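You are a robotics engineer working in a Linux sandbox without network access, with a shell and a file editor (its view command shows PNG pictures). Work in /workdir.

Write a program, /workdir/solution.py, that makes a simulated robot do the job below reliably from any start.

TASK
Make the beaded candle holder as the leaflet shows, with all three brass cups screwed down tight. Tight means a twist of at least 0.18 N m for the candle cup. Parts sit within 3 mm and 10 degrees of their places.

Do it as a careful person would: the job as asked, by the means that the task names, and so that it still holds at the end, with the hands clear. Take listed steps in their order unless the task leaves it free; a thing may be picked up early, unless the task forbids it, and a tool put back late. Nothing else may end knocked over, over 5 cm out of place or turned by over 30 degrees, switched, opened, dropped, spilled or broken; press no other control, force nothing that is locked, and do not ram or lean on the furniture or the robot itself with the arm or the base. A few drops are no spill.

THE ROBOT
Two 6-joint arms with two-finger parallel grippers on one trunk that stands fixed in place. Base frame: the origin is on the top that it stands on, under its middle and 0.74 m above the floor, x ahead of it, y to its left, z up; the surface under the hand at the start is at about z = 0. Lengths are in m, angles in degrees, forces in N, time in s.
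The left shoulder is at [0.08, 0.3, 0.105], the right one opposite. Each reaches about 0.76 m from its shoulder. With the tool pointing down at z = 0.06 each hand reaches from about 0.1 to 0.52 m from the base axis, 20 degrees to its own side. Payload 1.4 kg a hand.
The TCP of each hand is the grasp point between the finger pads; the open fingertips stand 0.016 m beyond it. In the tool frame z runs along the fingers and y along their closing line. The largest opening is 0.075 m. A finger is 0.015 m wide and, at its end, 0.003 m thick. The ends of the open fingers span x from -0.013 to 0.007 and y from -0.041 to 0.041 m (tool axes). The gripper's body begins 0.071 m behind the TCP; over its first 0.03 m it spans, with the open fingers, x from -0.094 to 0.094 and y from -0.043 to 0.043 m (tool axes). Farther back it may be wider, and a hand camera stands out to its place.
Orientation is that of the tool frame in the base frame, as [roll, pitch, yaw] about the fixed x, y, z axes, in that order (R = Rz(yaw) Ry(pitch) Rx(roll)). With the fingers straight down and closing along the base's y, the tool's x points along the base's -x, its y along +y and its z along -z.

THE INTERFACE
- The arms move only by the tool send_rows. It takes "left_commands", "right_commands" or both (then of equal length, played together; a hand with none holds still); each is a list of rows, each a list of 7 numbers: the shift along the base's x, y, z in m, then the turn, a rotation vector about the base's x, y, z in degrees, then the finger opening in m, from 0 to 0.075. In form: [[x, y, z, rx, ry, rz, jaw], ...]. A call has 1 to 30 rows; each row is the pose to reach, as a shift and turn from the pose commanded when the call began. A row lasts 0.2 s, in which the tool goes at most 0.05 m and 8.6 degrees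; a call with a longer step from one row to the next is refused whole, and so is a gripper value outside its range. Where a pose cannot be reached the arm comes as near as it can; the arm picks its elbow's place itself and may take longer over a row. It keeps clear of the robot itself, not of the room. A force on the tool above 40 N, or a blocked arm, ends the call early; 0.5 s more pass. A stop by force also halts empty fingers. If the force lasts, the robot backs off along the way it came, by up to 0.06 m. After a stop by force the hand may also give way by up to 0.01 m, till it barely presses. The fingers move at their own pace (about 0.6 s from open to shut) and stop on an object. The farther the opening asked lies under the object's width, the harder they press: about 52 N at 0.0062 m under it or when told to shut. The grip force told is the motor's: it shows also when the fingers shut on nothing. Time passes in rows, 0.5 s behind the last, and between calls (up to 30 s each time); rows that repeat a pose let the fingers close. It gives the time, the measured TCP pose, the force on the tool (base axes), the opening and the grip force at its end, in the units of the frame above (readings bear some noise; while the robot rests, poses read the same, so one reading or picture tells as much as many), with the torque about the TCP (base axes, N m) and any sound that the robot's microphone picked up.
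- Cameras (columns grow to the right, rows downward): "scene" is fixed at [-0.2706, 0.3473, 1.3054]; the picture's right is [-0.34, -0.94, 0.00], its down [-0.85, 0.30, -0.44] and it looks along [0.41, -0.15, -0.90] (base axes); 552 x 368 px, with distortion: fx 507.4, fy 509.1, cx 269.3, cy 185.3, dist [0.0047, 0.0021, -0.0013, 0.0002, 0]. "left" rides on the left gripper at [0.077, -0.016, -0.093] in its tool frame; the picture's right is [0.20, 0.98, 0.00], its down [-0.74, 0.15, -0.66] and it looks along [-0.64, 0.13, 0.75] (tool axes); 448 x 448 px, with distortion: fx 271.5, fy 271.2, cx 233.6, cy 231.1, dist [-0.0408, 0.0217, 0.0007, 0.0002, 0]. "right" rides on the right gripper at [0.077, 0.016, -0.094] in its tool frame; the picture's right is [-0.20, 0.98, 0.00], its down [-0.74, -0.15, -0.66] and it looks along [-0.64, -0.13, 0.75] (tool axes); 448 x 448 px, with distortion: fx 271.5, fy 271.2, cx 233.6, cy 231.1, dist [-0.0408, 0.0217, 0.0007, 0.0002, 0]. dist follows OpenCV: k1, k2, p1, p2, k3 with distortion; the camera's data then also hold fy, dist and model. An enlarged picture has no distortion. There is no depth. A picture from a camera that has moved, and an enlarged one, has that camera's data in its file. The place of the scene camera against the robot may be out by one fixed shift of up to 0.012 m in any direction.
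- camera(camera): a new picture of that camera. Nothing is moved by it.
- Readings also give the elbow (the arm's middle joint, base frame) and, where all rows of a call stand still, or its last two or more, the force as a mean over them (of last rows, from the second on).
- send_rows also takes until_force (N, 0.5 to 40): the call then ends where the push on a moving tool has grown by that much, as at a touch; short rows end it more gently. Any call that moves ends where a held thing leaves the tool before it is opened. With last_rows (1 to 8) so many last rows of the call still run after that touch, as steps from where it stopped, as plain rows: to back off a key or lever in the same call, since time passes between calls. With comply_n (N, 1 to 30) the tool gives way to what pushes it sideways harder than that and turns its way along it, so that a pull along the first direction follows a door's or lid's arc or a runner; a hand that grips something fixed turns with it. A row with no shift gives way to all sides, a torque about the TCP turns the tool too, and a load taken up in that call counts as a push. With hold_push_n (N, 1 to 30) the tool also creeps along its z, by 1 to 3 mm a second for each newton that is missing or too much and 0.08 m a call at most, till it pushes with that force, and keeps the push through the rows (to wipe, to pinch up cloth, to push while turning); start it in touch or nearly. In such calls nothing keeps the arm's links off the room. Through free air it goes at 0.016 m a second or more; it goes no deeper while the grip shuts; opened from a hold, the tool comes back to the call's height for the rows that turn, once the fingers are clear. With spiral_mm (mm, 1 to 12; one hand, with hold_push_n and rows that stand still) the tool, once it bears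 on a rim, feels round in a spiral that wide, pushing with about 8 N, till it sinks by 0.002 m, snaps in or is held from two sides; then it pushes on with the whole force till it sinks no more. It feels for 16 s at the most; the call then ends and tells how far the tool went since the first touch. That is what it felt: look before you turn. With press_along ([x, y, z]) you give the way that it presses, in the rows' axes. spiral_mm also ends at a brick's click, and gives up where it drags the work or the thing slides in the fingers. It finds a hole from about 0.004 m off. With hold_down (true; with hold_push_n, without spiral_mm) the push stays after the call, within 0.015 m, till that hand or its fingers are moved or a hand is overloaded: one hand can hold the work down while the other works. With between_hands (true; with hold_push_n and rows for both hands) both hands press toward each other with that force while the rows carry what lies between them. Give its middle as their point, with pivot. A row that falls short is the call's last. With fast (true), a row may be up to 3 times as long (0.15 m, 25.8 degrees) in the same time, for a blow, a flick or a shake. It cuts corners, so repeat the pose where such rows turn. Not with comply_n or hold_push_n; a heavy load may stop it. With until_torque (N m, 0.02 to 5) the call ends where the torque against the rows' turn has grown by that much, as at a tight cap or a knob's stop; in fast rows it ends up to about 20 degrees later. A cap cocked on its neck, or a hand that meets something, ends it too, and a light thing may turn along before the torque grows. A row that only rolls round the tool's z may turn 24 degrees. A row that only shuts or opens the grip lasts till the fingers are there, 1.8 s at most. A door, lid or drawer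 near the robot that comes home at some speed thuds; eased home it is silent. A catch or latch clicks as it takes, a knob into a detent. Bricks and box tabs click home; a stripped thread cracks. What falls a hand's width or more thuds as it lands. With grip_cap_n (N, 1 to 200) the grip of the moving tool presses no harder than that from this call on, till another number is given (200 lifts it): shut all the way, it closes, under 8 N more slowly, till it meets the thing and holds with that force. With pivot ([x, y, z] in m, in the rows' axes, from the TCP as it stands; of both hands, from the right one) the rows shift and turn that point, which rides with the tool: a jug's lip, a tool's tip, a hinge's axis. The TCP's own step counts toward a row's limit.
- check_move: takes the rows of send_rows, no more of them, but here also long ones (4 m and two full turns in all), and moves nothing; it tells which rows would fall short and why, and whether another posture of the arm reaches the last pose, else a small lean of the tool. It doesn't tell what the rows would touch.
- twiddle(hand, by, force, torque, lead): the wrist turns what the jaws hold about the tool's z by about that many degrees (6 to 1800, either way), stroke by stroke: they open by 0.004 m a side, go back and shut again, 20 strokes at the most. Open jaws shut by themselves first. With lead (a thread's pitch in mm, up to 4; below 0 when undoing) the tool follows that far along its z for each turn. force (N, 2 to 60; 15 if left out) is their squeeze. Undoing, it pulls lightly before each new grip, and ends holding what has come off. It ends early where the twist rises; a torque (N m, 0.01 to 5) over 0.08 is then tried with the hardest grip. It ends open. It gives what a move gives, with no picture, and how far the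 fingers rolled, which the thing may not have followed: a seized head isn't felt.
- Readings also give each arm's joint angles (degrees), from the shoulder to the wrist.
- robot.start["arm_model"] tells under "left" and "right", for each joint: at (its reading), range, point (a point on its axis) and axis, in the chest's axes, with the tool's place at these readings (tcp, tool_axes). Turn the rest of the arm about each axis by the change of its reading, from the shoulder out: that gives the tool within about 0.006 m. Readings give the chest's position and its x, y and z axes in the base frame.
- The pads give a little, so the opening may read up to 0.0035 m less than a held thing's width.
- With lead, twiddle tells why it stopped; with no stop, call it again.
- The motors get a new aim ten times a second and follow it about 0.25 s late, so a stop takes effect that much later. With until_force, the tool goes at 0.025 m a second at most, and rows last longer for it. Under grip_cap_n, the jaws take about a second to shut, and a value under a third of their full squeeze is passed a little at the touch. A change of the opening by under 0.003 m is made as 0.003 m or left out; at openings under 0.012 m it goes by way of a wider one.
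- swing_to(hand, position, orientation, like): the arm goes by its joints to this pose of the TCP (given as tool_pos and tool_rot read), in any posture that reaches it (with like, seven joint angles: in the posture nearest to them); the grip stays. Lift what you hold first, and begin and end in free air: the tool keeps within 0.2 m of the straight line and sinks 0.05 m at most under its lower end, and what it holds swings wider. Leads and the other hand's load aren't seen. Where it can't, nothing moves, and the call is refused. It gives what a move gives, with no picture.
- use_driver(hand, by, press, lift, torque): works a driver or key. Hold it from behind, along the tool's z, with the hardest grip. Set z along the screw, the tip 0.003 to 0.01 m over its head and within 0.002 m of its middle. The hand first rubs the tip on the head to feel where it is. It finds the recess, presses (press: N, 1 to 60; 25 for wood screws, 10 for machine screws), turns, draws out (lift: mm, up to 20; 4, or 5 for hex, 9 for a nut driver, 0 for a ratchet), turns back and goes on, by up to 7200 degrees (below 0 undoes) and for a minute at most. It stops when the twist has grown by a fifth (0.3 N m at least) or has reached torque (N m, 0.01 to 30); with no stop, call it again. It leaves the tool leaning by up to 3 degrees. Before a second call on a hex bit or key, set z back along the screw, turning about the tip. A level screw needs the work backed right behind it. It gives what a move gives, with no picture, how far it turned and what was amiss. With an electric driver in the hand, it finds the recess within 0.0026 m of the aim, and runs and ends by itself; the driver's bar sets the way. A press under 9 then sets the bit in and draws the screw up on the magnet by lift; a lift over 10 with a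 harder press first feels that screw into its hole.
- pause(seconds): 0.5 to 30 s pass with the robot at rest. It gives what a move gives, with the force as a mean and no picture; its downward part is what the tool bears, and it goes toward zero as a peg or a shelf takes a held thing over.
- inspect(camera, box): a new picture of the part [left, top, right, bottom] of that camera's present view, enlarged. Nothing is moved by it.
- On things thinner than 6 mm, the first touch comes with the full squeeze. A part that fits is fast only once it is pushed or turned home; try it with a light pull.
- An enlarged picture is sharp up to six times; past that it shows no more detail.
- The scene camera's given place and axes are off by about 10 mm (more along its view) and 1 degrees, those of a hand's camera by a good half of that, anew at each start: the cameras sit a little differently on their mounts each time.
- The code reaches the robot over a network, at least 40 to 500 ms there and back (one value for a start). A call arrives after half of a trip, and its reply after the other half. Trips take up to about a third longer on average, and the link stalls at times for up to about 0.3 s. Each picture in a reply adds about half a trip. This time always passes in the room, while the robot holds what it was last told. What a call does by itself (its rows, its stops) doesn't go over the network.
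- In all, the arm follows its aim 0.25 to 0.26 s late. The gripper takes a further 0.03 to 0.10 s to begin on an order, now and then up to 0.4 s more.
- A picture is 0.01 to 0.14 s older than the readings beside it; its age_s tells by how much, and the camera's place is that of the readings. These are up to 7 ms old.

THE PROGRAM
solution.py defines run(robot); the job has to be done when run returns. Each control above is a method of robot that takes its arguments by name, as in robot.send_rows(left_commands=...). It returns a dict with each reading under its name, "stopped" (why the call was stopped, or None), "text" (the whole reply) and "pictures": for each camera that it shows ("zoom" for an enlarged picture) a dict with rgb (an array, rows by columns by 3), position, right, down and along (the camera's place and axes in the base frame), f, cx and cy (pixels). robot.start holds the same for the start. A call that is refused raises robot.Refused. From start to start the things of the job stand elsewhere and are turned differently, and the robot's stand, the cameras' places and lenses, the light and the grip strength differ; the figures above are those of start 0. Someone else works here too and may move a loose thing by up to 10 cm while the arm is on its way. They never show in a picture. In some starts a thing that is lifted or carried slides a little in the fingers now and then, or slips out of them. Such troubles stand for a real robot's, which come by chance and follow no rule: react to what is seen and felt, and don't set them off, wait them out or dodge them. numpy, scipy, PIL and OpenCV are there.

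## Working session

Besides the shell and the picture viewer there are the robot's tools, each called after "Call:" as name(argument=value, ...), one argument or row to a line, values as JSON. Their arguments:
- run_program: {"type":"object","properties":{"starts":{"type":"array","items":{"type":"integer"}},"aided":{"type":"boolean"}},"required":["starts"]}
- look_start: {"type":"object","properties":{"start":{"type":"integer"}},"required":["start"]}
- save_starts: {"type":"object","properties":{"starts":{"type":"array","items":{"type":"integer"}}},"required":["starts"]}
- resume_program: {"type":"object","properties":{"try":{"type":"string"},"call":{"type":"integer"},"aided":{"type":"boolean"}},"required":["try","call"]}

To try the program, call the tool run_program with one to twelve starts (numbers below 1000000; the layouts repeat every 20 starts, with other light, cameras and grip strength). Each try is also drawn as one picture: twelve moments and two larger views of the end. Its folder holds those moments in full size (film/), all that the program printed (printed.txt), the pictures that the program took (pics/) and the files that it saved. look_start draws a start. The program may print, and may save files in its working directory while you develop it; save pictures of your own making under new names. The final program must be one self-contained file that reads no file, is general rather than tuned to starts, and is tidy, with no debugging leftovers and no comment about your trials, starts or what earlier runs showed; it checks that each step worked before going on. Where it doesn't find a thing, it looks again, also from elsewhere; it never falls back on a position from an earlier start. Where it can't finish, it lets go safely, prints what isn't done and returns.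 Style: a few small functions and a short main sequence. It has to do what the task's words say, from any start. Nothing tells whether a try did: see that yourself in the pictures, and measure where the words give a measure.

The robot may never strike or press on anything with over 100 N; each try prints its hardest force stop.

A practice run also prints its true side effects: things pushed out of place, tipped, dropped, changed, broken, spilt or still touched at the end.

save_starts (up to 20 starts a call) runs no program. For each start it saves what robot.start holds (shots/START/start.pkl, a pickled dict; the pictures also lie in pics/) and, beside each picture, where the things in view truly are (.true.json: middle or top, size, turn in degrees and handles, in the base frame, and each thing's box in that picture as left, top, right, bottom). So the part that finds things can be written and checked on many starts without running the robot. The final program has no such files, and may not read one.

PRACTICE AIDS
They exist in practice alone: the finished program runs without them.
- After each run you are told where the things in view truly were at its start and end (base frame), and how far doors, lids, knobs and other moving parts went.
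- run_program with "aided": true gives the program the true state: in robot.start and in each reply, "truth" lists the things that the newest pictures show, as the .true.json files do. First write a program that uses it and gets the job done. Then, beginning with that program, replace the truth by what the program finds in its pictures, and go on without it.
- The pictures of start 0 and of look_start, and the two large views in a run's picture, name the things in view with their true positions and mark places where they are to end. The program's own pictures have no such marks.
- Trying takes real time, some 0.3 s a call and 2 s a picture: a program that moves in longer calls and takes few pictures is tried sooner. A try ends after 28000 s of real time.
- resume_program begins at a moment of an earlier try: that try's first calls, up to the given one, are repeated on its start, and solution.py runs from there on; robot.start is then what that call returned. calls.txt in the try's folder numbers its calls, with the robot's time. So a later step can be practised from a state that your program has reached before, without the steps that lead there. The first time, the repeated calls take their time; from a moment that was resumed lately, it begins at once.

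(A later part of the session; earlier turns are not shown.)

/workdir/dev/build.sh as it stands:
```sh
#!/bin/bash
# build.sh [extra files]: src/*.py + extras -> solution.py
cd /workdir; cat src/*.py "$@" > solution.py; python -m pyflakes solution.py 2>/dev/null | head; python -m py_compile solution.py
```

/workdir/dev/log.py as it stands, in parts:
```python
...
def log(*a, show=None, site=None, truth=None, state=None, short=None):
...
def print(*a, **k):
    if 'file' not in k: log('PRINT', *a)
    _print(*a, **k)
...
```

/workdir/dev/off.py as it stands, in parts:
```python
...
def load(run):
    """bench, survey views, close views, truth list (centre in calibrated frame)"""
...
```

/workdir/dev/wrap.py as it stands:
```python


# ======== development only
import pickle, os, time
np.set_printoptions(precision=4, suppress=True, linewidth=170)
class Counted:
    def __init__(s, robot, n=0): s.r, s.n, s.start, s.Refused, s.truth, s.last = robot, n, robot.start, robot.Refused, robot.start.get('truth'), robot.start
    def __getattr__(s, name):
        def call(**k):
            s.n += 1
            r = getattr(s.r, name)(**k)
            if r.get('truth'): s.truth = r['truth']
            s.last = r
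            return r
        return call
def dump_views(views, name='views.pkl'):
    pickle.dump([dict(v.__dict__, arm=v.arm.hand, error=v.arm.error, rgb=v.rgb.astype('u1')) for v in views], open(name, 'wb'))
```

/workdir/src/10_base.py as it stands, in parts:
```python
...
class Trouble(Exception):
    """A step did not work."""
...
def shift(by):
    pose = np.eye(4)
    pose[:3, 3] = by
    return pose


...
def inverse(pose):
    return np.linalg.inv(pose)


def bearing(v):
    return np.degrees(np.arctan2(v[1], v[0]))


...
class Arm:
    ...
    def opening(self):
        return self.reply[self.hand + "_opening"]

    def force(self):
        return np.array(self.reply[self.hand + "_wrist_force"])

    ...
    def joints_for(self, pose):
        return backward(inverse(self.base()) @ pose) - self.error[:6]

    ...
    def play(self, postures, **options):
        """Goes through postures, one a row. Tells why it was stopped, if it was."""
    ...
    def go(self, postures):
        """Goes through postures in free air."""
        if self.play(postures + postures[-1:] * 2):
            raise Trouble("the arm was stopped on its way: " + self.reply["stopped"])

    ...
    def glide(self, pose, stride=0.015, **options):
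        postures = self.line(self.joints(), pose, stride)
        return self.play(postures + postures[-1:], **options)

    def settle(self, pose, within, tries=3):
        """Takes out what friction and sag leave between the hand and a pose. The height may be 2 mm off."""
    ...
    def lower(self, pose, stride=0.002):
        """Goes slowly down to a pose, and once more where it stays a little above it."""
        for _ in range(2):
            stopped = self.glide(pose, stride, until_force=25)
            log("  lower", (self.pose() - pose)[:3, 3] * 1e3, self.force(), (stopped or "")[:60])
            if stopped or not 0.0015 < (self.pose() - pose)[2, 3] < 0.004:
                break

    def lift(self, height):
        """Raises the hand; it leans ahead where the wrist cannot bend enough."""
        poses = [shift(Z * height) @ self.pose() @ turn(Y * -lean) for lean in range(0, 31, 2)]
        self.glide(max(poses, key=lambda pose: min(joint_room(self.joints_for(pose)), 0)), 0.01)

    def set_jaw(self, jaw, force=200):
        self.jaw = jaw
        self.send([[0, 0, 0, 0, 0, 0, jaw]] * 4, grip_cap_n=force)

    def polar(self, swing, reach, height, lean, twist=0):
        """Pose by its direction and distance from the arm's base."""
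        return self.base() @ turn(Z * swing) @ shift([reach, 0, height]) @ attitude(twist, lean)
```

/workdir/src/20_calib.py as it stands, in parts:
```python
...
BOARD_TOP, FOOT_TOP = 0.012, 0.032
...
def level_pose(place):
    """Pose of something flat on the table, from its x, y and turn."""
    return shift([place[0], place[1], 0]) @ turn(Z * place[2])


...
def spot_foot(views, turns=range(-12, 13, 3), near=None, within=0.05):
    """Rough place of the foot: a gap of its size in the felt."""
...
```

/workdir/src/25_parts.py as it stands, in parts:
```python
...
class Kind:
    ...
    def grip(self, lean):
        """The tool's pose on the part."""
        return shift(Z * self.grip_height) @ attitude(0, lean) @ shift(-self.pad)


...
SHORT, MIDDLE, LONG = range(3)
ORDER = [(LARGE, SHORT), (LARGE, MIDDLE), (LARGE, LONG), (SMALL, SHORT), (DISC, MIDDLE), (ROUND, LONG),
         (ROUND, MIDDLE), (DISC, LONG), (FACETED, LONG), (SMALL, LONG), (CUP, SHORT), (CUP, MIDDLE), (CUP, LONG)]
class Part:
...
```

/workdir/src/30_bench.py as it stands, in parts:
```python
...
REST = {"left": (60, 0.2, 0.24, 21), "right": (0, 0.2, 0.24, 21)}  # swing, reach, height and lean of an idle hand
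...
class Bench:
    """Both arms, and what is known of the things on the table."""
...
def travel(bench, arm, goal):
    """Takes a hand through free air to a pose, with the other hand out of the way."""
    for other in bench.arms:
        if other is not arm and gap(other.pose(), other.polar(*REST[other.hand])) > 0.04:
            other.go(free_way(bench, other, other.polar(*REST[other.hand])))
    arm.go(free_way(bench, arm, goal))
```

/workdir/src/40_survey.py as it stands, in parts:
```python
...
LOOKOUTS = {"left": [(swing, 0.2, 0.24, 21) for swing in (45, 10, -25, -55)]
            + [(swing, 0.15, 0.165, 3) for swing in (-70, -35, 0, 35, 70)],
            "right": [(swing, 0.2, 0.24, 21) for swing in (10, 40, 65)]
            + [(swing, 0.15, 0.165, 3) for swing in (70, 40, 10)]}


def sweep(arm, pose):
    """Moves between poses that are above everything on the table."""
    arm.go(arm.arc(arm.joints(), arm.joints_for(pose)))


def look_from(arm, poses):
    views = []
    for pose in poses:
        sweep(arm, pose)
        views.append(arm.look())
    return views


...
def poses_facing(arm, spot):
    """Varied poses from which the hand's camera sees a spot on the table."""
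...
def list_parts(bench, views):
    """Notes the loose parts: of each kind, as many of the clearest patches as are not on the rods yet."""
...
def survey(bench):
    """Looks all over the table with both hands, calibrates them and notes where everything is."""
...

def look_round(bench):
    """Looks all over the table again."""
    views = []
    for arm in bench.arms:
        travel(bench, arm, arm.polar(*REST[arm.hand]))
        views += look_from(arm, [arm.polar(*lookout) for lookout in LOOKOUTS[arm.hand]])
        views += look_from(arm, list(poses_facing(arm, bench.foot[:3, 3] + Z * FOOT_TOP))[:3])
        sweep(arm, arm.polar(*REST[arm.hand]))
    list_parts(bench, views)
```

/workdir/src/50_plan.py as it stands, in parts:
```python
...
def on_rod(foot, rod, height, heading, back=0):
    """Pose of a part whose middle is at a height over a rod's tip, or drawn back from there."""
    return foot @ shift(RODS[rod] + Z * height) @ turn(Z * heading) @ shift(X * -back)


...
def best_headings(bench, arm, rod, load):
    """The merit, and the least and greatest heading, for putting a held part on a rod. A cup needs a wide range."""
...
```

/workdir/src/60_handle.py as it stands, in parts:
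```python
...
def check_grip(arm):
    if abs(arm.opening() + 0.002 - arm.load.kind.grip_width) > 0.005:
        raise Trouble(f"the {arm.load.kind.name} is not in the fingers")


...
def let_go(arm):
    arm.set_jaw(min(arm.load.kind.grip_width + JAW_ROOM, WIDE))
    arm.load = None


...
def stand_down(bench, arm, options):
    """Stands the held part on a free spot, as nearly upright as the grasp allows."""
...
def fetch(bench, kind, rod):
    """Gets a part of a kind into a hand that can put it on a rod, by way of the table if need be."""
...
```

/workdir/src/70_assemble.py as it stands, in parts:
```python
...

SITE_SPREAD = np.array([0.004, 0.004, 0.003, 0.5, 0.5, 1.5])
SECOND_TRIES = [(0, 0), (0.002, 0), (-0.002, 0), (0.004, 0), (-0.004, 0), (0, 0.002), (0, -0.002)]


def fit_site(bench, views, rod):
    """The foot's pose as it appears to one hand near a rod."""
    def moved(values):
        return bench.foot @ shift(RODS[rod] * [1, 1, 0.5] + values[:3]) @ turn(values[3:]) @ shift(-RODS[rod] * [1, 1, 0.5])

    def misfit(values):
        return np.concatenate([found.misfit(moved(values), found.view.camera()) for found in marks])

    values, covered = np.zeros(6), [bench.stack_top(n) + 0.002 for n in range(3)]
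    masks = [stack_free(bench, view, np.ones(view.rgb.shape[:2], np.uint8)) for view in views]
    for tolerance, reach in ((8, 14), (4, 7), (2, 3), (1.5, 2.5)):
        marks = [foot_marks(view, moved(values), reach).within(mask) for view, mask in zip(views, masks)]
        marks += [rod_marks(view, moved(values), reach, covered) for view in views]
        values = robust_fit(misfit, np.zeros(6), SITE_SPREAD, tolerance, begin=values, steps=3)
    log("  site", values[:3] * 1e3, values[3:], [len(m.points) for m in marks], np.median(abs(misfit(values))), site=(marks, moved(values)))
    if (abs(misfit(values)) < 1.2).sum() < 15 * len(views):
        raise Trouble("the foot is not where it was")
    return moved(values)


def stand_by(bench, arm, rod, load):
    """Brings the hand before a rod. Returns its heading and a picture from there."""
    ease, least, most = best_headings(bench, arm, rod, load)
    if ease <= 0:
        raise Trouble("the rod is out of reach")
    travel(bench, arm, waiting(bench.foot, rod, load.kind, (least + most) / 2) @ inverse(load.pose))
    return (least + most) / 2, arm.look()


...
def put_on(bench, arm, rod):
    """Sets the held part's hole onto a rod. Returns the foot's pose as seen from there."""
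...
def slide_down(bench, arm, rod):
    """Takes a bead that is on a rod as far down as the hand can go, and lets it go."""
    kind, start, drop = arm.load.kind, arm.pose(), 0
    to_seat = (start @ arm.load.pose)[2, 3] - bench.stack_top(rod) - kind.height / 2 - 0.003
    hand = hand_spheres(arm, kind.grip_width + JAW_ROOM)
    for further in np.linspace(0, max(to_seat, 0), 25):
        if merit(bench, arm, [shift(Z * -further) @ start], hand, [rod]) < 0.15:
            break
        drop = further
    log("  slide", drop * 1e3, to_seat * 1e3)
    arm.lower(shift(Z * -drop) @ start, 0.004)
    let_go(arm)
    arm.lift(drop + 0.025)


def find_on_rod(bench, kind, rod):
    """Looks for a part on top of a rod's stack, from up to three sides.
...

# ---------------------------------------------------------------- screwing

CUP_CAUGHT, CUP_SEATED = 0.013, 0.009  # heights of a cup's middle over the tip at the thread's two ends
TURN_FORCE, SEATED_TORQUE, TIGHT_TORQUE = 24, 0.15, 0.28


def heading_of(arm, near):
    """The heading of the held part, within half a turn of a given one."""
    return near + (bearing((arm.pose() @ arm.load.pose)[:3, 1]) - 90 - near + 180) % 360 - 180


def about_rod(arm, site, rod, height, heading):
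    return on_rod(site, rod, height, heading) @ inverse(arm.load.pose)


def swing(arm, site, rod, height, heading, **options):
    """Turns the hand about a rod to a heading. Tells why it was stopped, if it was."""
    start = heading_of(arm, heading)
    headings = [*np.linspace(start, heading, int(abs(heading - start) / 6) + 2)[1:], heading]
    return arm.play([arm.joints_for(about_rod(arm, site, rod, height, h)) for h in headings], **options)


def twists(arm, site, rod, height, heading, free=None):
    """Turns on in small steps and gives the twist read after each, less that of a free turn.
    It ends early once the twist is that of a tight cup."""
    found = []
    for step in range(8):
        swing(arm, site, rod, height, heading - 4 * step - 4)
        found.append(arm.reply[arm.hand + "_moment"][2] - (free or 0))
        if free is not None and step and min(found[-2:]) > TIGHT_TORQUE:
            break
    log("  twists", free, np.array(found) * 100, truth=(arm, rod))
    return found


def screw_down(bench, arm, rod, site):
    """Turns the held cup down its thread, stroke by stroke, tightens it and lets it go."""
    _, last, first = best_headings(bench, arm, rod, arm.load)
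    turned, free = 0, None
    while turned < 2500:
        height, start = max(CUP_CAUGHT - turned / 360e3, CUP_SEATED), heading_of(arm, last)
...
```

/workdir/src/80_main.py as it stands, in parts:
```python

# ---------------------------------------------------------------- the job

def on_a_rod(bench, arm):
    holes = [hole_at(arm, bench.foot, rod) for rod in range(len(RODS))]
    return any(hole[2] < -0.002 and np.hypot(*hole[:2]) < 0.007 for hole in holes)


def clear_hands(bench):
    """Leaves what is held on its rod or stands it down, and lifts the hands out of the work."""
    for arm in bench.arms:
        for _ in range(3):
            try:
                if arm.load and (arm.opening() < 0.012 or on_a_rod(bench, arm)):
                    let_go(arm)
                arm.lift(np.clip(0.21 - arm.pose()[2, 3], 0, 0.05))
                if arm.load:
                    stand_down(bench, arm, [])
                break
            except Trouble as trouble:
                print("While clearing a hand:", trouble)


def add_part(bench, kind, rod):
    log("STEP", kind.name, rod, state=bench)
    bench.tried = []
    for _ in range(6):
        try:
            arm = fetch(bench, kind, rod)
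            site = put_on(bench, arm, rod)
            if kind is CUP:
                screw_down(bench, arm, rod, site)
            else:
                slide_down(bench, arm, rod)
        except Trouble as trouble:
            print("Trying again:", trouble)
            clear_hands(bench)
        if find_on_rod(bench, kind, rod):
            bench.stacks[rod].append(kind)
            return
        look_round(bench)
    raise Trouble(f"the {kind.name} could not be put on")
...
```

View /workdir/runs/025_start6/film.png

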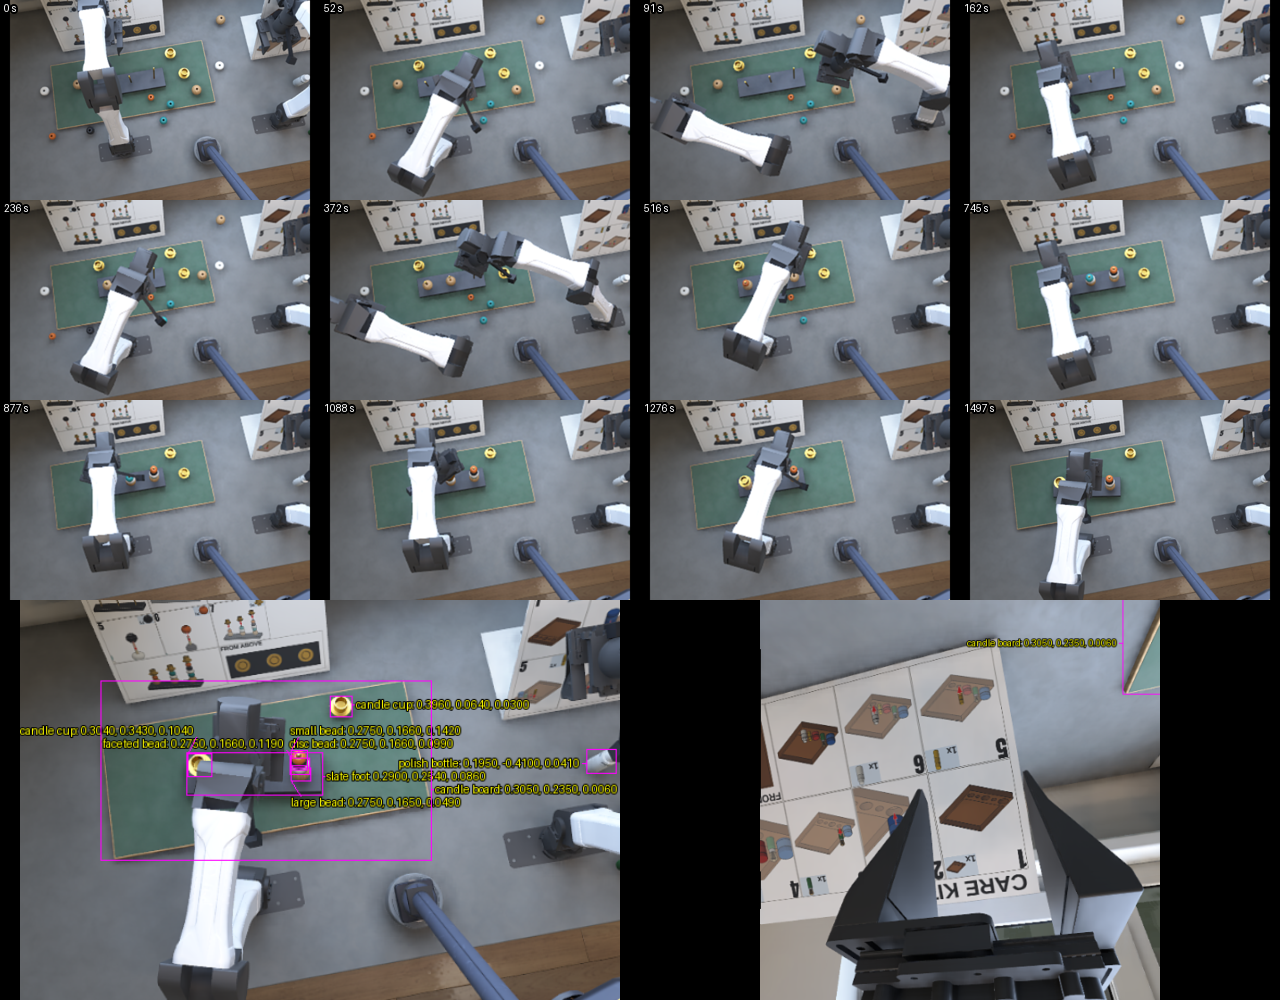

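```bash
cd /workdir && cat dev/e4.py dev/e5.py dev/e6.py; ls runs/025_start6 | grep -v "fit_\|site_\|state_"; ls runs/025_start6/pics | tail -5; python - <<'EOF'
import json,glob
f=sorted(glob.glob('/workdir/runs/025_start6/pics/*.json'))
print(len(f), f[-3:])
EOF
grep -l "tight" runs/*/printed.txt
```

```text
import pickle
def run(robot):
    arms=[Arm(robot,h) for h in SHOULDER]
    D={}
    for a in arms:
        p=a.pose();s=bearing(p[:3,3]-SHOULDER[a.hand])
        a.glide(a.polar(s,np.hypot(*(p[:2,3]-SHOULDER[a.hand][:2]))-.01,0.2,22))
        a.play(a.arc(a.joints(),a.joints_for(a.polar(s,.2,.24,20))))
    def go(a,pose):
        P=a.arc(a.joints(),a.joints_for(pose));r=a.play(P+P[-1:]*2)
        if r or 'reach' in a.reply['text']: print(r,[l for l in a.reply['text'].split('\n') if 'reach' in l])
    S={'left':[(45,.2,.24,20),(10,.2,.24,20),(-25,.2,.24,20),(-55,.2,.24,20),(-70,.15,.16,0),(-35,.15,.16,0),(0,.15,.16,0),(35,.15,.16,0),(70,.15,.16,0)],
       'right':[(10,.2,.24,20),(40,.2,.24,20),(65,.2,.24,20),(85,.15,.16,0),(55,.15,.16,0),(20,.15,.16,0)]}
    for a in arms:
        D[a.hand]=V=[]
        for s in S[a.hand]:
            go(a,a.polar(*s));V.append(a.look())
        D[a.hand+'tips']=[t[0] for t in find_fingertips(a)[::2]]
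        if a.hand=='left':
            foot=spot_foot(V);print(foot)
        sg=1 if a.hand=='left' else -1
        F=np.array([foot[0],foot[1],0.03]);d=F-SHOULDER[a.hand];dist=np.hypot(*d[:2])
        for ds,back,z,off in ((0,.09,.21,0),(-32,.05,.22,0),(32,.05,.22,0),(15,.14,.18,-20),(-15,.14,.18,20),(0,.03,.24,15)):
            reach=np.clip(dist-back,.17,.36)
            p=a.polar(bearing(d)+ds,reach,z,0)[:3,3]
            head=bearing(F-p+unit(d)*.1)+off
            for lean in range(8,45,3):
                pose=shift(p)@attitude(head,lean);q=a.joints_for(pose)
                if joint_room(q)>3: go(a,pose);V.append(a.look());break
        go(a,a.polar(60 if sg>0 else 0,.2,.24,20))
    for a in arms: a.robot=None
    pickle.dump({k:[dict(v.__dict__,arm=v.arm.hand,rgb=v.rgb.astype('u1')) for v in V] for k,V in D.items()},open('views.pkl','wb'))
def run(robot):
    R=Counted(robot);b=Bench(R)
    V=survey(b);dump_views(V)
    print(b.foot[:3,3],bearing(b.foot[:,0]),b.board[:3,3])
    for a in b.arms: print(a.hand,a.error[:6].round(1),(a.error[6:9]*1e3).round(1),a.error[9:11].round(1),(a.error[11:14]*1e3).round(1),a.error[14:].round(1))
    R.camera(camera='scene')
    save_state(b,R.truth)
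def run(robot):
    b,a,R=begin(robot,'011_start6',94)
    grip=np.array([0,0,.007]);tip=apply(b.foot,RODS[0]);z0=.095+.0165
    for d in ((1,1),(2,1),(3,1),(-2,4),(-2,5),(-5,1),(-6,1),(-8,1)):
        at=lambda z:over(b,a,0,grip,25,z,np.array(d)*1e-3)
        a.glide(at(z0+.004));a.settle(at(z0+.004));a.look(ZOOM);t=near(b,'large bead',tip);o=(tpos(b,t)-tip)*1e3
        r=a.glide(at(z0-.012),.002,until_force=8);a.look();t=near(b,'large bead',tip);f=near(b,'slate foot',tip)
        print(d,o.round(),'->',((tpos(b,t)-tip)*1e3).round(),t['tilt'],'hand',((apply(a.pose(),grip)-tip)*1e3).round(1),a.force(),(r or '')[:20],f['centre'],f['tilt'])
        a.glide(shift(Z*.016)@a.pose())
calls.txt
film
film.png
log.txt
pics
printed.txt
solution.py
630_zoom.png
633_zoom.json
633_zoom.png
863_left.json
863_left.png
169 ['/workdir/runs/025_start6/pics/630_zoom.json', '/workdir/runs/025_start6/pics/633_zoom.json', '/workdir/runs/025_start6/pics/863_left.json']
```

```bash
cd /workdir && for r in runs/00[6-9]* runs/01[0-4]*; do echo == $r; head -c 1500 $r/printed.txt | cut -c1-230; done 2>/dev/null | head -120
```

```text
== runs/006_start1
[-26.0396  18.5315  65.1742 106.8072 -24.1977  24.3582]
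left hand out of reach, approached as far as the arm can row 3 (row 3: joint 4 at its end (1 is at the shoulder); short by 0.001 m and 4.0 degrees)
left hand out of reach, approached as far as the arm can row 1 (row 1: joint 4 at its end (1 is at the shoulder); short by 0.001 m and 5.0 degrees)
[-16.0461  13.0437  77.1943 104.4472 -22.0111 -55.0368]
left hand out of reach, approached as far as the arm can row 1 (row 1: joint 4 at its end (1 is at the shoulder); short by 0.002 m and 3.0 degrees)
left hand out of reach, approached as far as the arm can row 1 (row 1: joint 4 at its end (1 is at the shoulder); short by 0.002 m and 3.0 degrees)
== runs/007_start1
== runs/008_start0
[0.31  0.196 0.   ]
left [-37. -23. 103.  79.  15. -34.] 9.0
left [ 12. -21. 104.  82. -16.  45.] 6.0
left [-58.  10.  73.  98.  28. -93.] -10.0
left [-38. -19. 109.  80.   3. -18.] 8.0
left [-10. -11.  91.  83. -13.  38.] 5.0
left [-42. -34. 113.  80.  29. -51.] 8.0
right [64. 28. 50. 78. -6. 12.] 10.0
Traceback (most recent call last):
  File "solution.py", line 464, in run
    print(a.hand,q.round(),joint_room(q).round())
                           ^^^^^^^^^^^^^^^^^^^
AttributeError: 'float' object has no attribute 'round'
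== runs/008_start13
[ 0.396  0.138 -3.   ]
left [-36.  -2.  87.  74.  14. -33.] 14.0
left [ -4.  -5.  92.  74. -11.  29.] 14.0
left [-52.  41.  28. 110.  28. -87.] -22.0
left [-37.   3.  90.  77.   3. -16.] 11.0
left [-18.  10.  71.  82. -11.  31.] 6.0
left [-38. -13. 101.  69.  27. -48.] 19.0
right [49. 28. 50. 77.  0. -1.] 11.0
Traceback (most recent call last):
  File "solution.py", line 464, in run
    print(a.hand,q.round(),joint_room(q).round())
                           ^^^^^^^^^^^^^^^^^^^
AttributeError: 'float' object has no attribute 'round'
== runs/008_start9
[ 0.354  0.014 -3.   ]
left [-57.  15.  68.  83.  21. -55.] 5.0
left [-33.  -6.  93.  71.  -1.   2.] 17.0
Traceback (most recent call last):
  File "solution.py", line 464, in run
    print(a.hand,q.round(),joint_room(q).round())
                           ^^^^^^^^^^^^^^^^^^^
AttributeError: 'float' object has no attribute 'round'
== runs/009_start0
[0.31  0.196 0.   ]
None ["right hand out of reach, approached as far as the arm can: row 1 (row 1: the arm would meet the robot's body; short by 0.018 m and 4.0 degrees)"]
== runs/009_start13
[ 0.396  0.138 -3.   ]
None ["right hand out of reach, approached as far as the arm can: row 2 (row 2: the arm would meet the robot's body; short by 0.012 m and 2.0 degrees)"]
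== runs/009_start9
[ 0.354  0.014 -3.   ]
== runs/010_start12
calibrated 23 6 3081 0.3176259258500073
[0.2982 0.0839 0.    ] 0.5317937535496585 [0.2978 0.084  0.    ]
left [ 0.3  0.9 -0.2  5.3 -1.   0.7] [15.7  4.  -5.6] [ 0.3 -1. ] [ 1.8 -2.9 -5.1] [-0.   0.4 -0. ]
right [ 0.1  0.3 -1.  -1.9  0.8  0.2] [-14.2  -5.4   1.1] [-0.5 -0.4] [ 7.5  3.2 -3.3] [ 0.1 -0.2 -0.2]
STATE 66
== runs/010_start6
calibrated 25 6 3757 0.32031439536301526
[0.2947 0.2369 0.    ] -0.04533050397894023 [0.2942 0.2363 0.    ]
left [-0.2  0.6 -0.9  1.6  0.1  7.2] [-5.1 -1.2 -5. ] [ 0. -1.] [ 3.1  6.4 -2.7] [-0.1  0.4  0.2]
right [ 0.   0.4 -1.8  5.3 -0.4 -0.9] [ 5.3  0.5 -3. ] [-0.9 -0.3] [ 8.7 -1.1 -8.7] [0.  0.3 0.3]
STATE 70
== runs/011_start6
83 at [322.9 442.1  28.5] F [0.1, 0.8, 0.5] M [-0.02, 0.02, -0.03] o 0.0522 g 0.0  
[322.8961 441.9094  29.    ]
85 shut [323.1 442.   28.5] F [0.6, 1.2, -0.2] M [-0.02, 0.02, 0.01] o 0.0357 g 15.5  
87 up [321.6 441.8  87.2] F [0.1, -0.1, -1.2] M [0.0, -0.07, 0.03] o 0.0357 g 16.0  
in hand [-0.5312 -1.3767  7.4935] 0
92 over [295.  326.7 116.1] F [-1.4, -1.5, -2.6] M [0.0, -0.06, 0.01] o 0.0357 g 16.4  
[294.8052 326.9316  95.    ]
[296.8044 325.93   116.    ] 1
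STATE 94
95 down [295.  327.7 113.8] F [0.4, -0.5, 1.1] M [0.02, 0.03, 0.03] o 0.0357 g 15.7  
96 down [293.7 327.8 109.3] F [3.5, 0.2, 1.8] M [0.03, 0.07, 0.01] o 0.0357 g 18.0  
97 down [294.1 327.8 106.7] F [0.7, 0.4, 1.4] M [0.01, 0.06, 0.03] o 0.0355 g 17.4  
98 down [293.7 328.  102. ] F [-0.1, -0.7, 1.2] M [0.01, 0.04, -0.03] o 0.0355 g 17.1  
100 down [294.4 327.7  48.1] F [-0.7, 1.0, 2.6] M [-0.07, 0.03, -0.02] o 0.0355 g 16.1  
time_s: 159.7
left_tool_pos: [0.3008, 0.3234, 0.0547]
left_tool_rot: [-176.7, 25.1, -165.3]
left_wrist_force: [-0.7, 1.0, 2.6]
left_moment: [-0.07, 0.03, -0.02]
left_opening: 0.0355
left_grasp_force: 16.1
left_joint angles: [-6.7, -18.8, 0.0, 137.4, 36.2, 90.1, 7.2]
left_elbow: [-0.005, 0.2919, 0.3551]
right_tool_pos: [0.2588, -0.3002, 0.2444]
right_tool_rot: [-179.9, 20.8, -179.8]
right_wrist_force: [1.0, -0.5, -0.1]
right_moment: [-0.01, -0.02, 0.03]
right_opening: 0.06
right_grasp_force: 0.0
right_joint angles: [0.0, -18.1, 0.0, 91.2, 86.1, 90.0, -0.2]
right_elbow: [-0.002, -0.29
== runs/012_start6
118 at [224.  171.2  23.4] F [-1.2, 1.3, 0.4] M [-0.02, -0.02, -0.01] o 0.0395 g 0.0  
[223.6825 171.9878  23.    ]
120 shut [224.2 171.2  23.1] F [-0.4, 0.4, -0.6] M [-0.02, -0.01, 0.03] o 0.0238 g 17.2  
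122 up [223.9 171.   82.1] F [0.2, -0.7, -1.2] M [-0.05, 0.0, 0.0] o 0.0238 g 17.2  
in hand [-0.9935  1.1876 11.6678] 0
129 over [295.1 326.9 110.3] F [-1.9, -0.8, -1.7] M [0.03, 0.03, -0.03] o 0.0238 g 16.8  
off [ 1.     -0.0008 14.    ] 1
131 down [294.3 327.5  77.7] F [1.0, 0.1, 0.7] M [-0.03, 0.1, -0.01] o 0.0238 g 17.0  
off [ -1.       0.0008 -19.    ] 0
STATE 134
```

```bash
cd /workdir && for r in runs/01[3-8]*; do echo == $r; grep -v "^left_\|^right_\|^chest" $r/printed.txt | cut -c1-200 | tail -22; done 2>/dev/null | head -150; cat dev/x.py | head -50
```

```text
== runs/013_start6
   cup [ 0.0008  1.     16.    ] 0 -39.0 {}
166 stroke [294.8 329.6 117.8] F [-2.4, -2.3, -3.8] M [0.24, -0.21, 0.07] o 0.0255 g 29.9  
167 open [295.1 328.5 118.1] F [-0.4, -0.8, -2.2] M [0.04, -0.01, 0.05] o 0.0345 g 0.0  
   cup [ 0.  0. 13.] 0 -159.0 {}
175 shut [295.3 326.5 117. ] F [0.6, -0.2, -0.6] M [0.04, 0.1, 0.02] o 0.026 g 28.0  
176 stroke [294.7 328.7 116.7] F [-2.1, -1.8, 0.2] M [0.07, -0.15, 0.01] o 0.026 g 27.3  
177 open [294.4 328.  117.3] F [-2.3, -0.8, -1.8] M [0.07, 0.01, 0.03] o 0.034 g 0.1  
   cup [ 0.  0. 12.] 0 83.0 {}
185 shut [295.2 326.8 116.4] F [0.4, -0.9, 0.1] M [0.09, 0.04, 0.05] o 0.0265 g 28.9  
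186 stroke [294.6 328.7 116.3] F [-0.2, -0.2, -0.2] M [0.0, 0.16, 0.06] o 0.0262 g 28.8  
187 open [294.5 328.6 116.1] F [-0.5, -0.6, -1.3] M [0.03, -0.05, 0.03] o 0.0343 g 0.2  
   cup [ 0.  0. 12.] 0 -37.0 {}
193 shut [295.1 327.7 116.6] F [-0.3, -0.9, 1.2] M [0.01, -0.02, 0.06] o 0.0257 g 28.4  
194 stroke [295.  328.3 116.1] F [-0.8, -0.8, 0.3] M [-0.04, 0.21, 0.03] o 0.0255 g 26.7  
195 open [295.  327.9 115.7] F [0.3, -0.8, 0.6] M [0.02, -0.03, 0.06] o 0.0335 g 0.0  
   cup [ 0.  0. 12.] 0 -157.0 {}
200 shut [295.  326.8 116.4] F [-0.6, -0.7, 0.2] M [-0.03, -0.09, -0.02] o 0.026 g 28.6  
201 stroke [294.9 328.5 116. ] F [-1.6, 0.0, -0.2] M [0.02, -0.08, 0.02] o 0.0257 g 27.7  
202 open [294.2 328.8 116.1] F [-0.8, -0.4, -0.8] M [0.07, -0.03, 0.02] o 0.0338 g 0.0  
   cup [ 0.  0. 11.] 0 86.0 {}
210 shut [295.5 327.5 116.2] F [-0.4, 0.4, 0.2] M [-0.02, -0.14, -0.05] o 0.0262 g 29.1  
STATE 210
== runs/014_start6
   cup [-1.      0.0008 11.    ] 0 -157.0 [0.305, 0.235, 0.086] -90.0 heading 37.0
STATE 222
223 stroke [294.7 328.3 115. ] F [-1.9, -0.1, 1.0] M [-0.06, 0.1, 0.02] o 0.0255 g 28.3  
   cup [-1.      0.0008 11.    ] 0 89.0 [0.305, 0.235, 0.086] -90.0 heading 37.2
STATE 229
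230 stroke [294.1 328.9 115.7] F [-1.2, -0.3, 0.7] M [0.01, 0.21, 0.02] o 0.0262 g 28.6  
   cup [-1.      0.0008 10.    ] 0 -28.0 [0.305, 0.235, 0.086] -90.0 heading 37.5
STATE 236
237 stroke [294.8 328.1 116.4] F [-0.2, -0.4, 2.6] M [-0.15, 0.38, 0.08] o 0.0262 g 28.8  
   cup [-1.      0.0008 10.    ] 0 -147.0 [0.305, 0.235, 0.086] -90.0 heading 37.6
STATE 243
244 stroke [294.6 328.1 116.9] F [-4.2, -1.6, -0.1] M [0.08, -0.17, 0.04] o 0.0257 g 27.3  
   cup [-1.      0.0008 10.    ] 0 99.0 [0.305, 0.235, 0.086] -90.0 heading 36.9
STATE 250
251 stroke [294.3 329.2 116.8] F [-3.0, 0.3, 1.5] M [0.0, -0.02, -0.03] o 0.0255 g 28.3  
   cup [0. 0. 9.] 0 -18.0 [0.305, 0.235, 0.086] -90.0 heading 36.9
STATE 257
258 stroke [292.8 329.9 116.4] F [1.5, 1.5, 0.9] M [0.16, 0.06, -0.07] o 0.0253 g 28.3 stopped in row 18 (left hand): the torque grew by the amount asked; the commanded pose is now the measured one 
   cup [-1.      0.0008  9.    ] 0 -116.0 [0.305, 0.235, 0.086] -90.0 heading 46.2
STATE 259
time_s: 461.9
left
== runs/015_start6
  File "<frozen runpy>", line 88, in _run_code
  File "solution.py", line 784, in run
    a.set_jaw(.034);stroke(z,z,-50,30);a.settle(at(z,30),tries=3);a.set_jaw(0,force);tell('shut')
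                    ~~~~~~^^^^^^^^^^^^
  File "solution.py", line 780, in stroke
    return a.play(P[1:]+P[-1:],**k)
           ~~~~~~^^^^^^^^^^^^^^^^^^
  File "solution.py", line 257, in play
    stopped = self.send(rows, **options)
  File "solution.py", line 248, in send
    self.reply = self.robot.send_rows(**{self.hand + "_commands": np.asarray(rows).tolist()}, **options)
                 ~~~~~~~~~~~~~~~~~~~~^^^^^^^^^^^^^^^^^^^^^^^^^^^^^^^^^^^^^^^^^^^^^^^^^^^^^^^^^^^^^^^^^^^
  File "solution.py", line 702, in call
    r = getattr(s.r, name)(**k)
           ~~~~~~~~~~~~^^
Refused: row 1 steps farther than a row can; nothing moved
== runs/016_start6
292 shut M [-0.03, -0.07, 0.05] F [-1.4, 0.1, 0.7] 0.0257 60.0 cup -133.0 foot [0.305, 0.235] -90.0 heading 126.9 None []
294 0 M [0.03, -0.12, 0.42] F [0.1, -0.4, 0.3] 0.0257 60.1 cup -134.0 foot [0.305, 0.235] -90.0 heading 125.7 None []
296 1 M [-0.13, -0.17, 0.51] F [0.4, 0.1, 0.7] 0.0257 60.0 cup -137.0 foot [0.305, 0.235] -90.0 heading 122.0 None []
298 2 M [-0.14, -0.01, 0.5] F [0.4, -0.9, 0.7] 0.026 60.2 cup -138.0 foot [0.305, 0.235] -90.0 heading 118.2 None []
300 3 M [0.02, 0.04, 0.47] F [3.5, -1.4, 2.3] 0.026 60.1 cup -138.0 foot [0.305, 0.235] -90.0 heading 114.0 None []
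302 4 M [0.01, -0.1, 0.54] F [-0.7, -1.3, 0.6] 0.026 59.9 cup -139.0 foot [0.305, 0.235] -90.0 heading 110.0 None []
304 5 M [-0.1, -0.07, 0.3] F [0.5, -1.1, -1.1] 0.0257 60.1 cup -139.0 foot [0.305, 0.235] -90.0 heading 105.1 None []
306 6 M [-0.18, -0.2, 0.01] F [0.3, 0.4, 1.1] 0.0255 60.5 cup -139.0 foot [0.305, 0.235] -90.0 heading 99.4 None []
308 7 M [-0.12, 0.03, 0.13] F [-1.7, -0.5, 3.1] 0.0253 60.0 cup -139.0 foot [0.305, 0.235] -90.0 heading 96.5 None []
310 8 M [-0.04, 0.04, 0.62] F [0.2, -1.7, 0.9] 0.025 59.6 cup -140.0 foot [0.305, 0.235] -90.0 heading 94.3 None []
312 9 M [-0.04, -0.02, 0.64] F [-1.2, -1.9, -0.5] 0.025 59.5 cup -142.0 foot [0.305, 0.235] -90.0 heading 91.1 None []
314 10 M [-0.16, 0.06, 0.57] F [-2.2, -0.2, 0.4] 0.025 60.4 cup -146.0 foot [0.302, 0.236] -92.0 heading 86.6 None []
316 11 M [-0.19, 0.17, 0.49] F [-0.8, -1.1, 0.3] 0.025 60.1 cup -150.0 foot [0.298, 0.236] -95.0 heading 82.4 None []
318 12 M [0.19, -0.3, 0.56] F [-2.9, -1.8, 0.7] 0.025 60.2 cup -154.0 foot [0.291, 0.237] -99.0 heading 77.9 None []
320 13 M [0.16, -0.25, 0.56] F [-3.1, -1.9, -0.5] 0.025 60.1 cup -157.0 foot [0.286, 0.239] -102.0 heading 74.2 None []
322 14 M [-0.13, 0.22, 0.55] F [-1.8, -0.6, -0.3] 0.025 59.6 cup -160.0 foot [0.283, 0.241] -104.0 heading 71.2 None []
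324 15 M [-0.03, -0.14, 0.49] F [-1.7, -0.4, 0.2] 0.025 59.7 cup -165.0 foot [0.276, 0.243] -109.0 heading 66.2 None []
== runs/017_start6
(1, 1) [ 4. -0. 21.] -> [ 7. -1. 14.] 15 hand [ 5.2 -0.6 13. ] [-0.3  0.1  0.8] stopped in row 10 (l [0.305, 0.235, 0.086] 0
(2, 1) [ 4. -0. 21.] -> [ 4. -0.  7.] 17 hand [1.8 0.3 6.4] [ 0.2 -0.7 -0.4]  [0.305, 0.235, 0.086] 0
(3, 1) [ 4. -0. 21.] -> [ 4. -0.  7.] 17 hand [1.9 0.7 6.1] [ 0.6 -1.   3. ]  [0.305, 0.235, 0.086] 0
(-2, 4) [ 1.  4. 20.] -> [ 6.  4. 16.] 15 hand [ 3.6  4.7 14.5] [-0.1  1.9  1.2] stopped in row 9 (le [0.305, 0.235, 0.086] 0
(-2, 5) [ 0.  5. 20.] -> [ 4.  5. 16.] 15 hand [ 1.6  5.6 14.8] [ 1.1 -0.5  3.5]  [0.305, 0.235, 0.086] 0
(-5, 1) [-2.  1. 21.] -> [-3.  1. 18.] 17 hand [-5.6  1.1 16.8] [0.3 0.6 0.7] stopped in row 7 (le [0.305, 0.235, 0.086] 0
(-6, 1) [-4.  1. 22.] -> [-3.  1. 18.] 17 hand [-5.8  1.1 16.8] [ 0.7 -0.6 -0.5] stopped in row 7 (le [0.305, 0.235, 0.086] 0
(-8, 1) [-6.  0. 21.] -> [-7.  0. 17.] 17 hand [-9.1  1.1 16.3] [ 0.5  0.9 -0.1] stopped in row 8 (le [0.305, 0.235, 0.086] 0
== runs/018_start0
calibrated 25 6 3842 0.32536040350499595
STATE 69
13
none small bead 25 [0.143, 0.377, 0.011]
small bead 0 [0.143, 0.377, 0.011] ["left hand out of reach, approached as far as the arm can: row 8 (row 8: the arm would meet the robot's body; short by 0.007 m and 1.0 degrees)"]
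== runs/018_start11
calibrated 25 6 3292 0.3125176130642711
STATE 70
13
none large bead 25 [0.543, -0.196, 0.018]
none large bead 0 [0.543, -0.196, 0.018]
none large bead -15 [0.543, -0.196, 0.018]
none small bead 25 [0.185, 0.344, 0.012]
small bead 0 [0.185, 0.344, 0.012] ["left hand out of reach, approached as far as the arm can: row 9 (row 9: the arm would meet the robot's body; short by 0.014 m and 3.0 degrees)"]
faceted bead 0 [0.183, 0.227, 0.012] ["left hand out of reach, approached as far as the arm can: row 6 (row 6: the arm would meet the robot's body; short by 0.01 m and 4.0 degrees)"]
== runs/018_start17
calibrated 25 6 3742 0.2528469254559935
STATE 69
13
none round bead 0 [0.463, -0.009, 0.025]
== runs/018_start2
calibrated 25 6 3569 0.29457082607659574
STATE 70
13
== runs/018_start4
  File "<frozen runpy>", line 88, in _run_code
  File "solution.py", line 856, in run
    if o is not a and gap(o.pose(),o.polar(*REST[o.hand]))>.03: travel(b,o,o.polar(*REST[o.hand]))
                                                                ~~~~~~^^^^^^^^^^^^^^^^^^^^^^^^^^^^
  File "solution.py", line 650, in travel
    if arm.play(postures + postures[-1:] * 2):
       ~~~~~~~~^^^^^^^^^^^^^^^^^^^^^^^^^^^^^^
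  File "solution.py", line 257, in play
    stopped = self.send(rows, **options)
  File "solution.py", line 248, in send
    self.reply = self.robot.send_rows(**{self.hand + "_commands": np.asarray(rows).tolist()}, **options)
                 ~~~~~~~~~~~~~~~~~~~~^^^^^^^^^^^^^^^^^^^^^^^^^^^^^^^^^^^^^^^^^^^^^^^^^^^^^^^^^^^^^^^^^^^
  File "solution.py", line 757, in call
    r = getattr(s.r, name)(**k)
           ~~~~~~~~~~~~^^
Refused: row 1 steps farther than a row can; nothing moved
== runs/018_start7
  File "<frozen runpy>", line 88, in _run_code
  File "solution.py", line 857, in run
    try: travel(b,a,shift(Z*HOVER)@g)

def tpos(b,t):
    f=b.tf;c=np.array(t['centre'])-[f[0],f[1],0]
    return apply(b.foot,c)
def begin(robot,run,n):
    b,T=load_state(robot,run,n)
    if not b.loose:
        b.tf=[t for t in T if t['name']=='slate foot'][0]['centre']
        K={k.name:k for k in KINDS}
        b.loose=[Part(K[t['name']],shift(tpos(b,t))) for t in T if t['name'] in K]
    return b,b.arms[0],b.arms[0].robot
def near(b,name,p):
    R=b.arms[0].robot
    L=[t for t in R.truth if t['name']==name]
    if not L: return None
    return min(L,key=lambda t:np.linalg.norm(tpos(b,t)-p))
def say(a,tag='',ref=None):
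    p=a.pose()[:3,3] if ref is None else apply(a.pose(),ref)
    r=a.reply;h=a.hand
    print(a.robot.n,tag,(p*1e3).round(1),'F',r[h+'_wrist_force'],'M',r[h+'_moment'],'o',r[h+'_opening'],'g',r[h+'_grasp_force'],r['stopped'] or '',r.get('sound') or '')
ZOOM=[150,140,310,300]
def pick(b,a,name,xy,lean,grip,force,dz=0):
    part=min((p for p in b.loose if p.kind.name==name),key=lambda p:np.linalg.norm(p.pose[:2,3]-xy))
    c=part.pose[:3,3]+Z*dz;head=bearing(c-a.base()[:3,3])
    G=[shift(c)@attitude(head+d,lean)@shift(-np.array(grip)) for d in (0,15,-15,30,-30,45,-45,60,-60,90,-90)]
    H=hand_spheres(2*part.kind.radius+.014)
    g=max(G,key=lambda g:min(.015,b.clearance(a,a.joints_for(g),H,part)[0]) if joint_room(a.joints_for(g))>2 else -1)
    a.set_jaw(2*part.kind.radius+.014)
    travel(b,a,shift(Z*.06)@g);a.settle(shift(Z*.03)@g);a.look()
    a.glide(g,.008);a.settle(g);say(a,'at',grip);print(c*1e3);a.look(ZOOM)
    a.set_jaw(0,force);say(a,'shut',grip);a.look(ZOOM)
    a.glide(shift(Z*.06)@g);say(a,'up',grip);a.look(ZOOM)
    t=near(b,name,apply(a.pose(),grip));print('in hand',apply(inverse(a.pose()),tpos(b,t))*1e3,t['tilt'])
    b.loose.remove(part);return part

def over(b,a,rod,grip,lean,z,d=(0,0),twist=0):
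    tip=apply(b.foot,RODS[rod]);head=bearing(tip-a.base()[:3,3])
    return shift([tip[0]+d[0],tip[1]+d[1],z])@attitude(head+twist,lean)@shift(-np.array(grip))
def thread(b,a,part,rod,grip,lean=25):
    z0=RODS[rod][2]+part.kind.height/2
    at=lambda z:over(b,a,rod,grip,lean,z)
    travel(b,a,at(z0+.03));a.glide(at(z0+.005));a.settle(at(z0+.005));say(a,'over',grip);tip=apply(b.foot,RODS[rod])
    a.look(ZOOM);t=near(b,part.kind.name,tip);print('off',(tpos(b,t)-tip)*1e3,t['tilt'])
    a.glide(at(max(b.stack_top(rod)+part.kind.height/2,RODS[rod][2]-.06)),.004,until_force=10);say(a,'down',grip)
    a.set_jaw(2*part.kind.radius+.012);a.glide(at(z0+.02));a.look();t=near(b,part.kind.name,tip);print('off',(tpos(b,t)-tip)*1e3,t['tilt'])
    b.stacks[rod].append(part.kind)
```

```bash
cd /workdir && python - <<'EOF'
def sub(path, old, new):
    s=open(path).read(); assert s.count(old)==1,(path,old,s.count(old)); open(path,'w').write(s.replace(old,new))
s=open('src/70_assemble.py').read()
a=s.index('SITE_SPREAD = '); b=s.index('SECOND_TRIES')
s=s[:a]+s[b:]
a=s.index('def fit_site'); b=s.index('def stand_by')
fit=s[a:b]; s=s[:a]+s[b:]
a=s.index('# ---------------------------------------------------------------- screwing')
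s=s[:a]+'''# ---------------------------------------------------------------- screwing

CUP_CAUGHT, CUP_SEATED = 0.013, 0.009  # heights of a cup's middle over the tip at the thread's two ends
TURN_FORCE, TIGHTENING_FORCES = 24, (45, 55, 65)
SEATED_TORQUE, TIGHT_TORQUE = 0.13, 0.3


class Strokes:
    """A hand that turns the cup on a rod clockwise, from its first to its last heading and again."""

    def __init__(self, bench, arm, rod, site):
        self.arm, self.rod, self.site, self.turned = arm, rod, site, 0
        _, self.last, self.first = best_headings(bench, arm, rod, arm.load)
        if self.first is None:
            raise Trouble("there is no room to turn the cup")

    def heading(self):
        return self.last + (bearing((self.arm.pose() @ self.arm.load.pose)[:3, 1]) - self.last + 30) % 360 - 120

    def pose(self, heading):
        height = max(CUP_CAUGHT - self.turned / 360e3, CUP_SEATED)
        return on_rod(self.site, self.rod, height, heading) @ inverse(self.arm.load.pose)

    def swing(self, end, **options):
        start = self.heading()
        headings = [*np.linspace(start, end, int(abs(end - start) / 6) + 2)[1:], end]
        return self.arm.play([self.arm.joints_for(self.pose(heading)) for heading in headings], **options)

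    def go_back(self):
        self.arm.set_jaw(CUP.grip_width + 0.01)
        self.swing(self.first)
        self.arm.settle(self.pose(self.first), 0.001, 2)

    def regrip(self, force):
        self.go_back()
        self.arm.set_jaw(0, force)
        check_grip(self.arm)

    def stroke(self):
        """Tells whether the stroke met resistance."""
        start, stopped = self.heading(), self.swing(self.last, until_torque=SEATED_TORQUE)
        self.turned += start - self.heading()
        log("  stroke", self.turned, np.array(self.arm.reply[self.arm.hand + "_moment"]) * 100, self.arm.force(), self.arm.opening(), (self.arm.pose() - self.pose(self.heading()))[:3, 3] * 1e3, (stopped or "")[:50], truth=(self.arm, self.rod))
        return bool(stopped)

    def twists(self, limit=np.inf):
        """Turns on in small steps, till the twist has passed a limit. Gives the twist after each."""
        found = []
        while len(found) < 8 and (len(found) < 2 or min(found[-2:]) < limit):
            self.swing(self.first - 3.5 * (len(found) + 1))
            found.append(self.arm.reply[self.arm.hand + "_moment"][2])
        log("  twists", limit, np.array(found) * 100, truth=(self.arm, self.rod))
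        return np.array(found)


def screw_down(bench, arm, rod, site):
    """Turns the held cup down its thread and tightens it."""
    strokes, forces = Strokes(bench, arm, rod, site), list(TIGHTENING_FORCES)
    seated = strokes.stroke()
    strokes.go_back()
    friction = np.median(strokes.twists())
    for _ in range(50):
        if seated or strokes.turned > 1700:
            strokes.regrip(forces[0])
            twists = strokes.twists(friction + TIGHT_TORQUE) - friction
            if min(twists[-2:]) >= TIGHT_TORQUE:
                return
            seated = twists[2:].mean() > SEATED_TORQUE
            forces = forces[1:] if seated else forces
        if not forces or strokes.turned > 2400:
            break
        if not seated:
            strokes.regrip(TURN_FORCE)
            seated = strokes.stroke()
    raise Trouble("the cup does not get tight")


def grip_on_rod(arm, lean, site, rod, height):
    """Takes hold again of a cup that is on a rod at a height over its place."""
    grasp = on_rod(site, rod, CUP_SEATED + height, bearing(arm.pose()[:3, 1]) - 90) @ CUP.grip(lean)
    arm.glide(shift(Z * 0.03) @ grasp, 0.008)
    arm.glide(grasp, 0.005)
    arm.settle(grasp, 0.001)
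    arm.set_jaw(0, TURN_FORCE)
    arm.load = Part(CUP, inverse(CUP.grip(lean)))
'''
s=s.replace('''    arm.lower(shift(Z * -drop) @ start, 0.004)
    let_go(arm)
    arm.lift(drop + 0.025)
''','''    arm.lower(shift(Z * -drop) @ start, 0.004)
''').replace('as far down as the hand can go, and lets it go.','as far down as the hand can go.')
open('src/70_assemble.py','w').write(s)

s=open('src/40_survey.py').read()
a=s.index('def look_round')
s=s[:a]+fit+'''def look_round(bench):
    """Looks all over the table again, and notes where the foot and the loose parts are now."""
    views, facing = [], []
    for arm in bench.arms:
        travel(bench, arm, arm.polar(*REST[arm.hand]))
        views += look_from(arm, [arm.polar(*lookout) for lookout in LOOKOUTS[arm.hand]])
        facing += look_from(arm, list(poses_facing(arm, bench.foot[:3, 3] + Z * FOOT_TOP))[:3])
        sweep(arm, arm.polar(*REST[arm.hand]))
    place = spot_foot(views + facing, bearing(bench.foot[:3, 0]) + np.arange(-24, 25, 3))
    if place is None:
        raise Trouble("the foot is not to be seen")
    log("  foot", bench.foot[:3, 3] * 1e3, bearing(bench.foot[:3, 0]), place * [1e3, 1e3, 1])
    bench.foot = level_pose(place)
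    site = fit_site(bench, facing, MIDDLE)
    bench.foot = level_pose([*site[:2, 3], bearing(site[:3, 0])])
    log("  foot", bench.foot[:3, 3] * 1e3, bearing(bench.foot[:3, 0]))
    return views + facing
'''
s=s.replace('''            + [(swing, 0.15, 0.165, 3) for swing in (70, 40, 10)]}
''','''            + [(swing, 0.15, 0.165, 3) for swing in (70, 40, 10)]}
SITE_SPREAD = np.array([0.004, 0.004, 0.003, 0.5, 0.5, 1.5])
''')
s=s.replace('"""Looks all over the table again, and notes where the foot and the loose parts are now."""','"""Looks all over the table again and notes where the foot is now. Returns the pictures."""')
open('src/40_survey.py','w').write(s)

open('src/80_main.py','w').write('''

# ---------------------------------------------------------------- the job

ATTEMPTS = 8


def clear_hands(bench):
    """Lifts the hands out of the work and stands down what they still hold."""
    for arm in bench.arms:
        arm.lift(np.clip(0.21 - arm.pose()[2, 3], 0, 0.05))
        if arm.load and arm.opening() < 0.012:
            let_go(arm)
        if arm.load:
            stand_down(bench, arm, [])


def finish(bench, arm, rod, site):
    """Takes a held part that is on a rod to its place. Whatever happens, the hand lets go and withdraws."""
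    start = arm.pose()
    try:
        if arm.load.kind is CUP:
            screw_down(bench, arm, rod, site)
        else:
            slide_down(bench, arm, rod)
    finally:
        let_go(arm)
        arm.lift((start - arm.pose())[2, 3] + 0.028)


def attempt(bench, kind, rod, after_trouble):
    """Gets a part to its place and looks whether it is there. After trouble it begins by taking stock."""
    there = None
    if after_trouble:
        clear_hands(bench)
        list_parts(bench, look_round(bench))
        there = find_on_rod(bench, kind, rod)
    if not there:
        arm = fetch(bench, kind, rod)
        finish(bench, arm, rod, put_on(bench, arm, rod))
    elif kind is CUP:
        arm, lean, site, height = there
        grip_on_rod(arm, lean, site, rod, height)
        finish(bench, arm, rod, site)
    there = find_on_rod(bench, kind, rod)
    if not there or there[-1] > 0.004:
        raise Trouble(f"the {kind.name} is not in its place")


def add_part(bench, kind, rod):
    log("STEP", kind.name, rod, state=bench)
    bench.tried = []
    for count in range(ATTEMPTS):
        try:
            attempt(bench, kind, rod, after_trouble=count > 0)
            bench.stacks[rod].append(kind)
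            return
        except Trouble as trouble:
            print("Trouble:", trouble)
    raise Trouble(f"the {kind.name} could not be put on")


def run(robot):
    bench = Bench(robot)
    try:
        survey(bench)
        for kind, rod in ORDER:
            add_part(bench, kind, rod)
        for arm in bench.arms:
            travel(bench, arm, arm.polar(*REST[arm.hand]))
    except Trouble as trouble:
        print("Not done:", trouble)
''')
EOF
dev/build.sh dev/wrap.py dev/log.py; echo "025_start6 554" > dev/resume.txt; ls runs/025_start6/state_*; sed -n 552,557p runs/025_start6/calls.txt | cut -c1-150
```

```text
runs/025_start6/state_100.pkl
runs/025_start6/state_193.pkl
runs/025_start6/state_228.pkl
runs/025_start6/state_260.pkl
runs/025_start6/state_289.pkl
runs/025_start6/state_321.pkl
runs/025_start6/state_349.pkl
runs/025_start6/state_382.pkl
runs/025_start6/state_411.pkl
runs/025_start6/state_440.pkl
runs/025_start6/state_554.pkl
runs/025_start6/state_68.pkl
552 998.6 s send_rows
553 998.9 s camera
554 999.3 s inspect
555 1001.4 s send_rows
556 1006.6 s send_rows
557 1007.6 s send_rows
```

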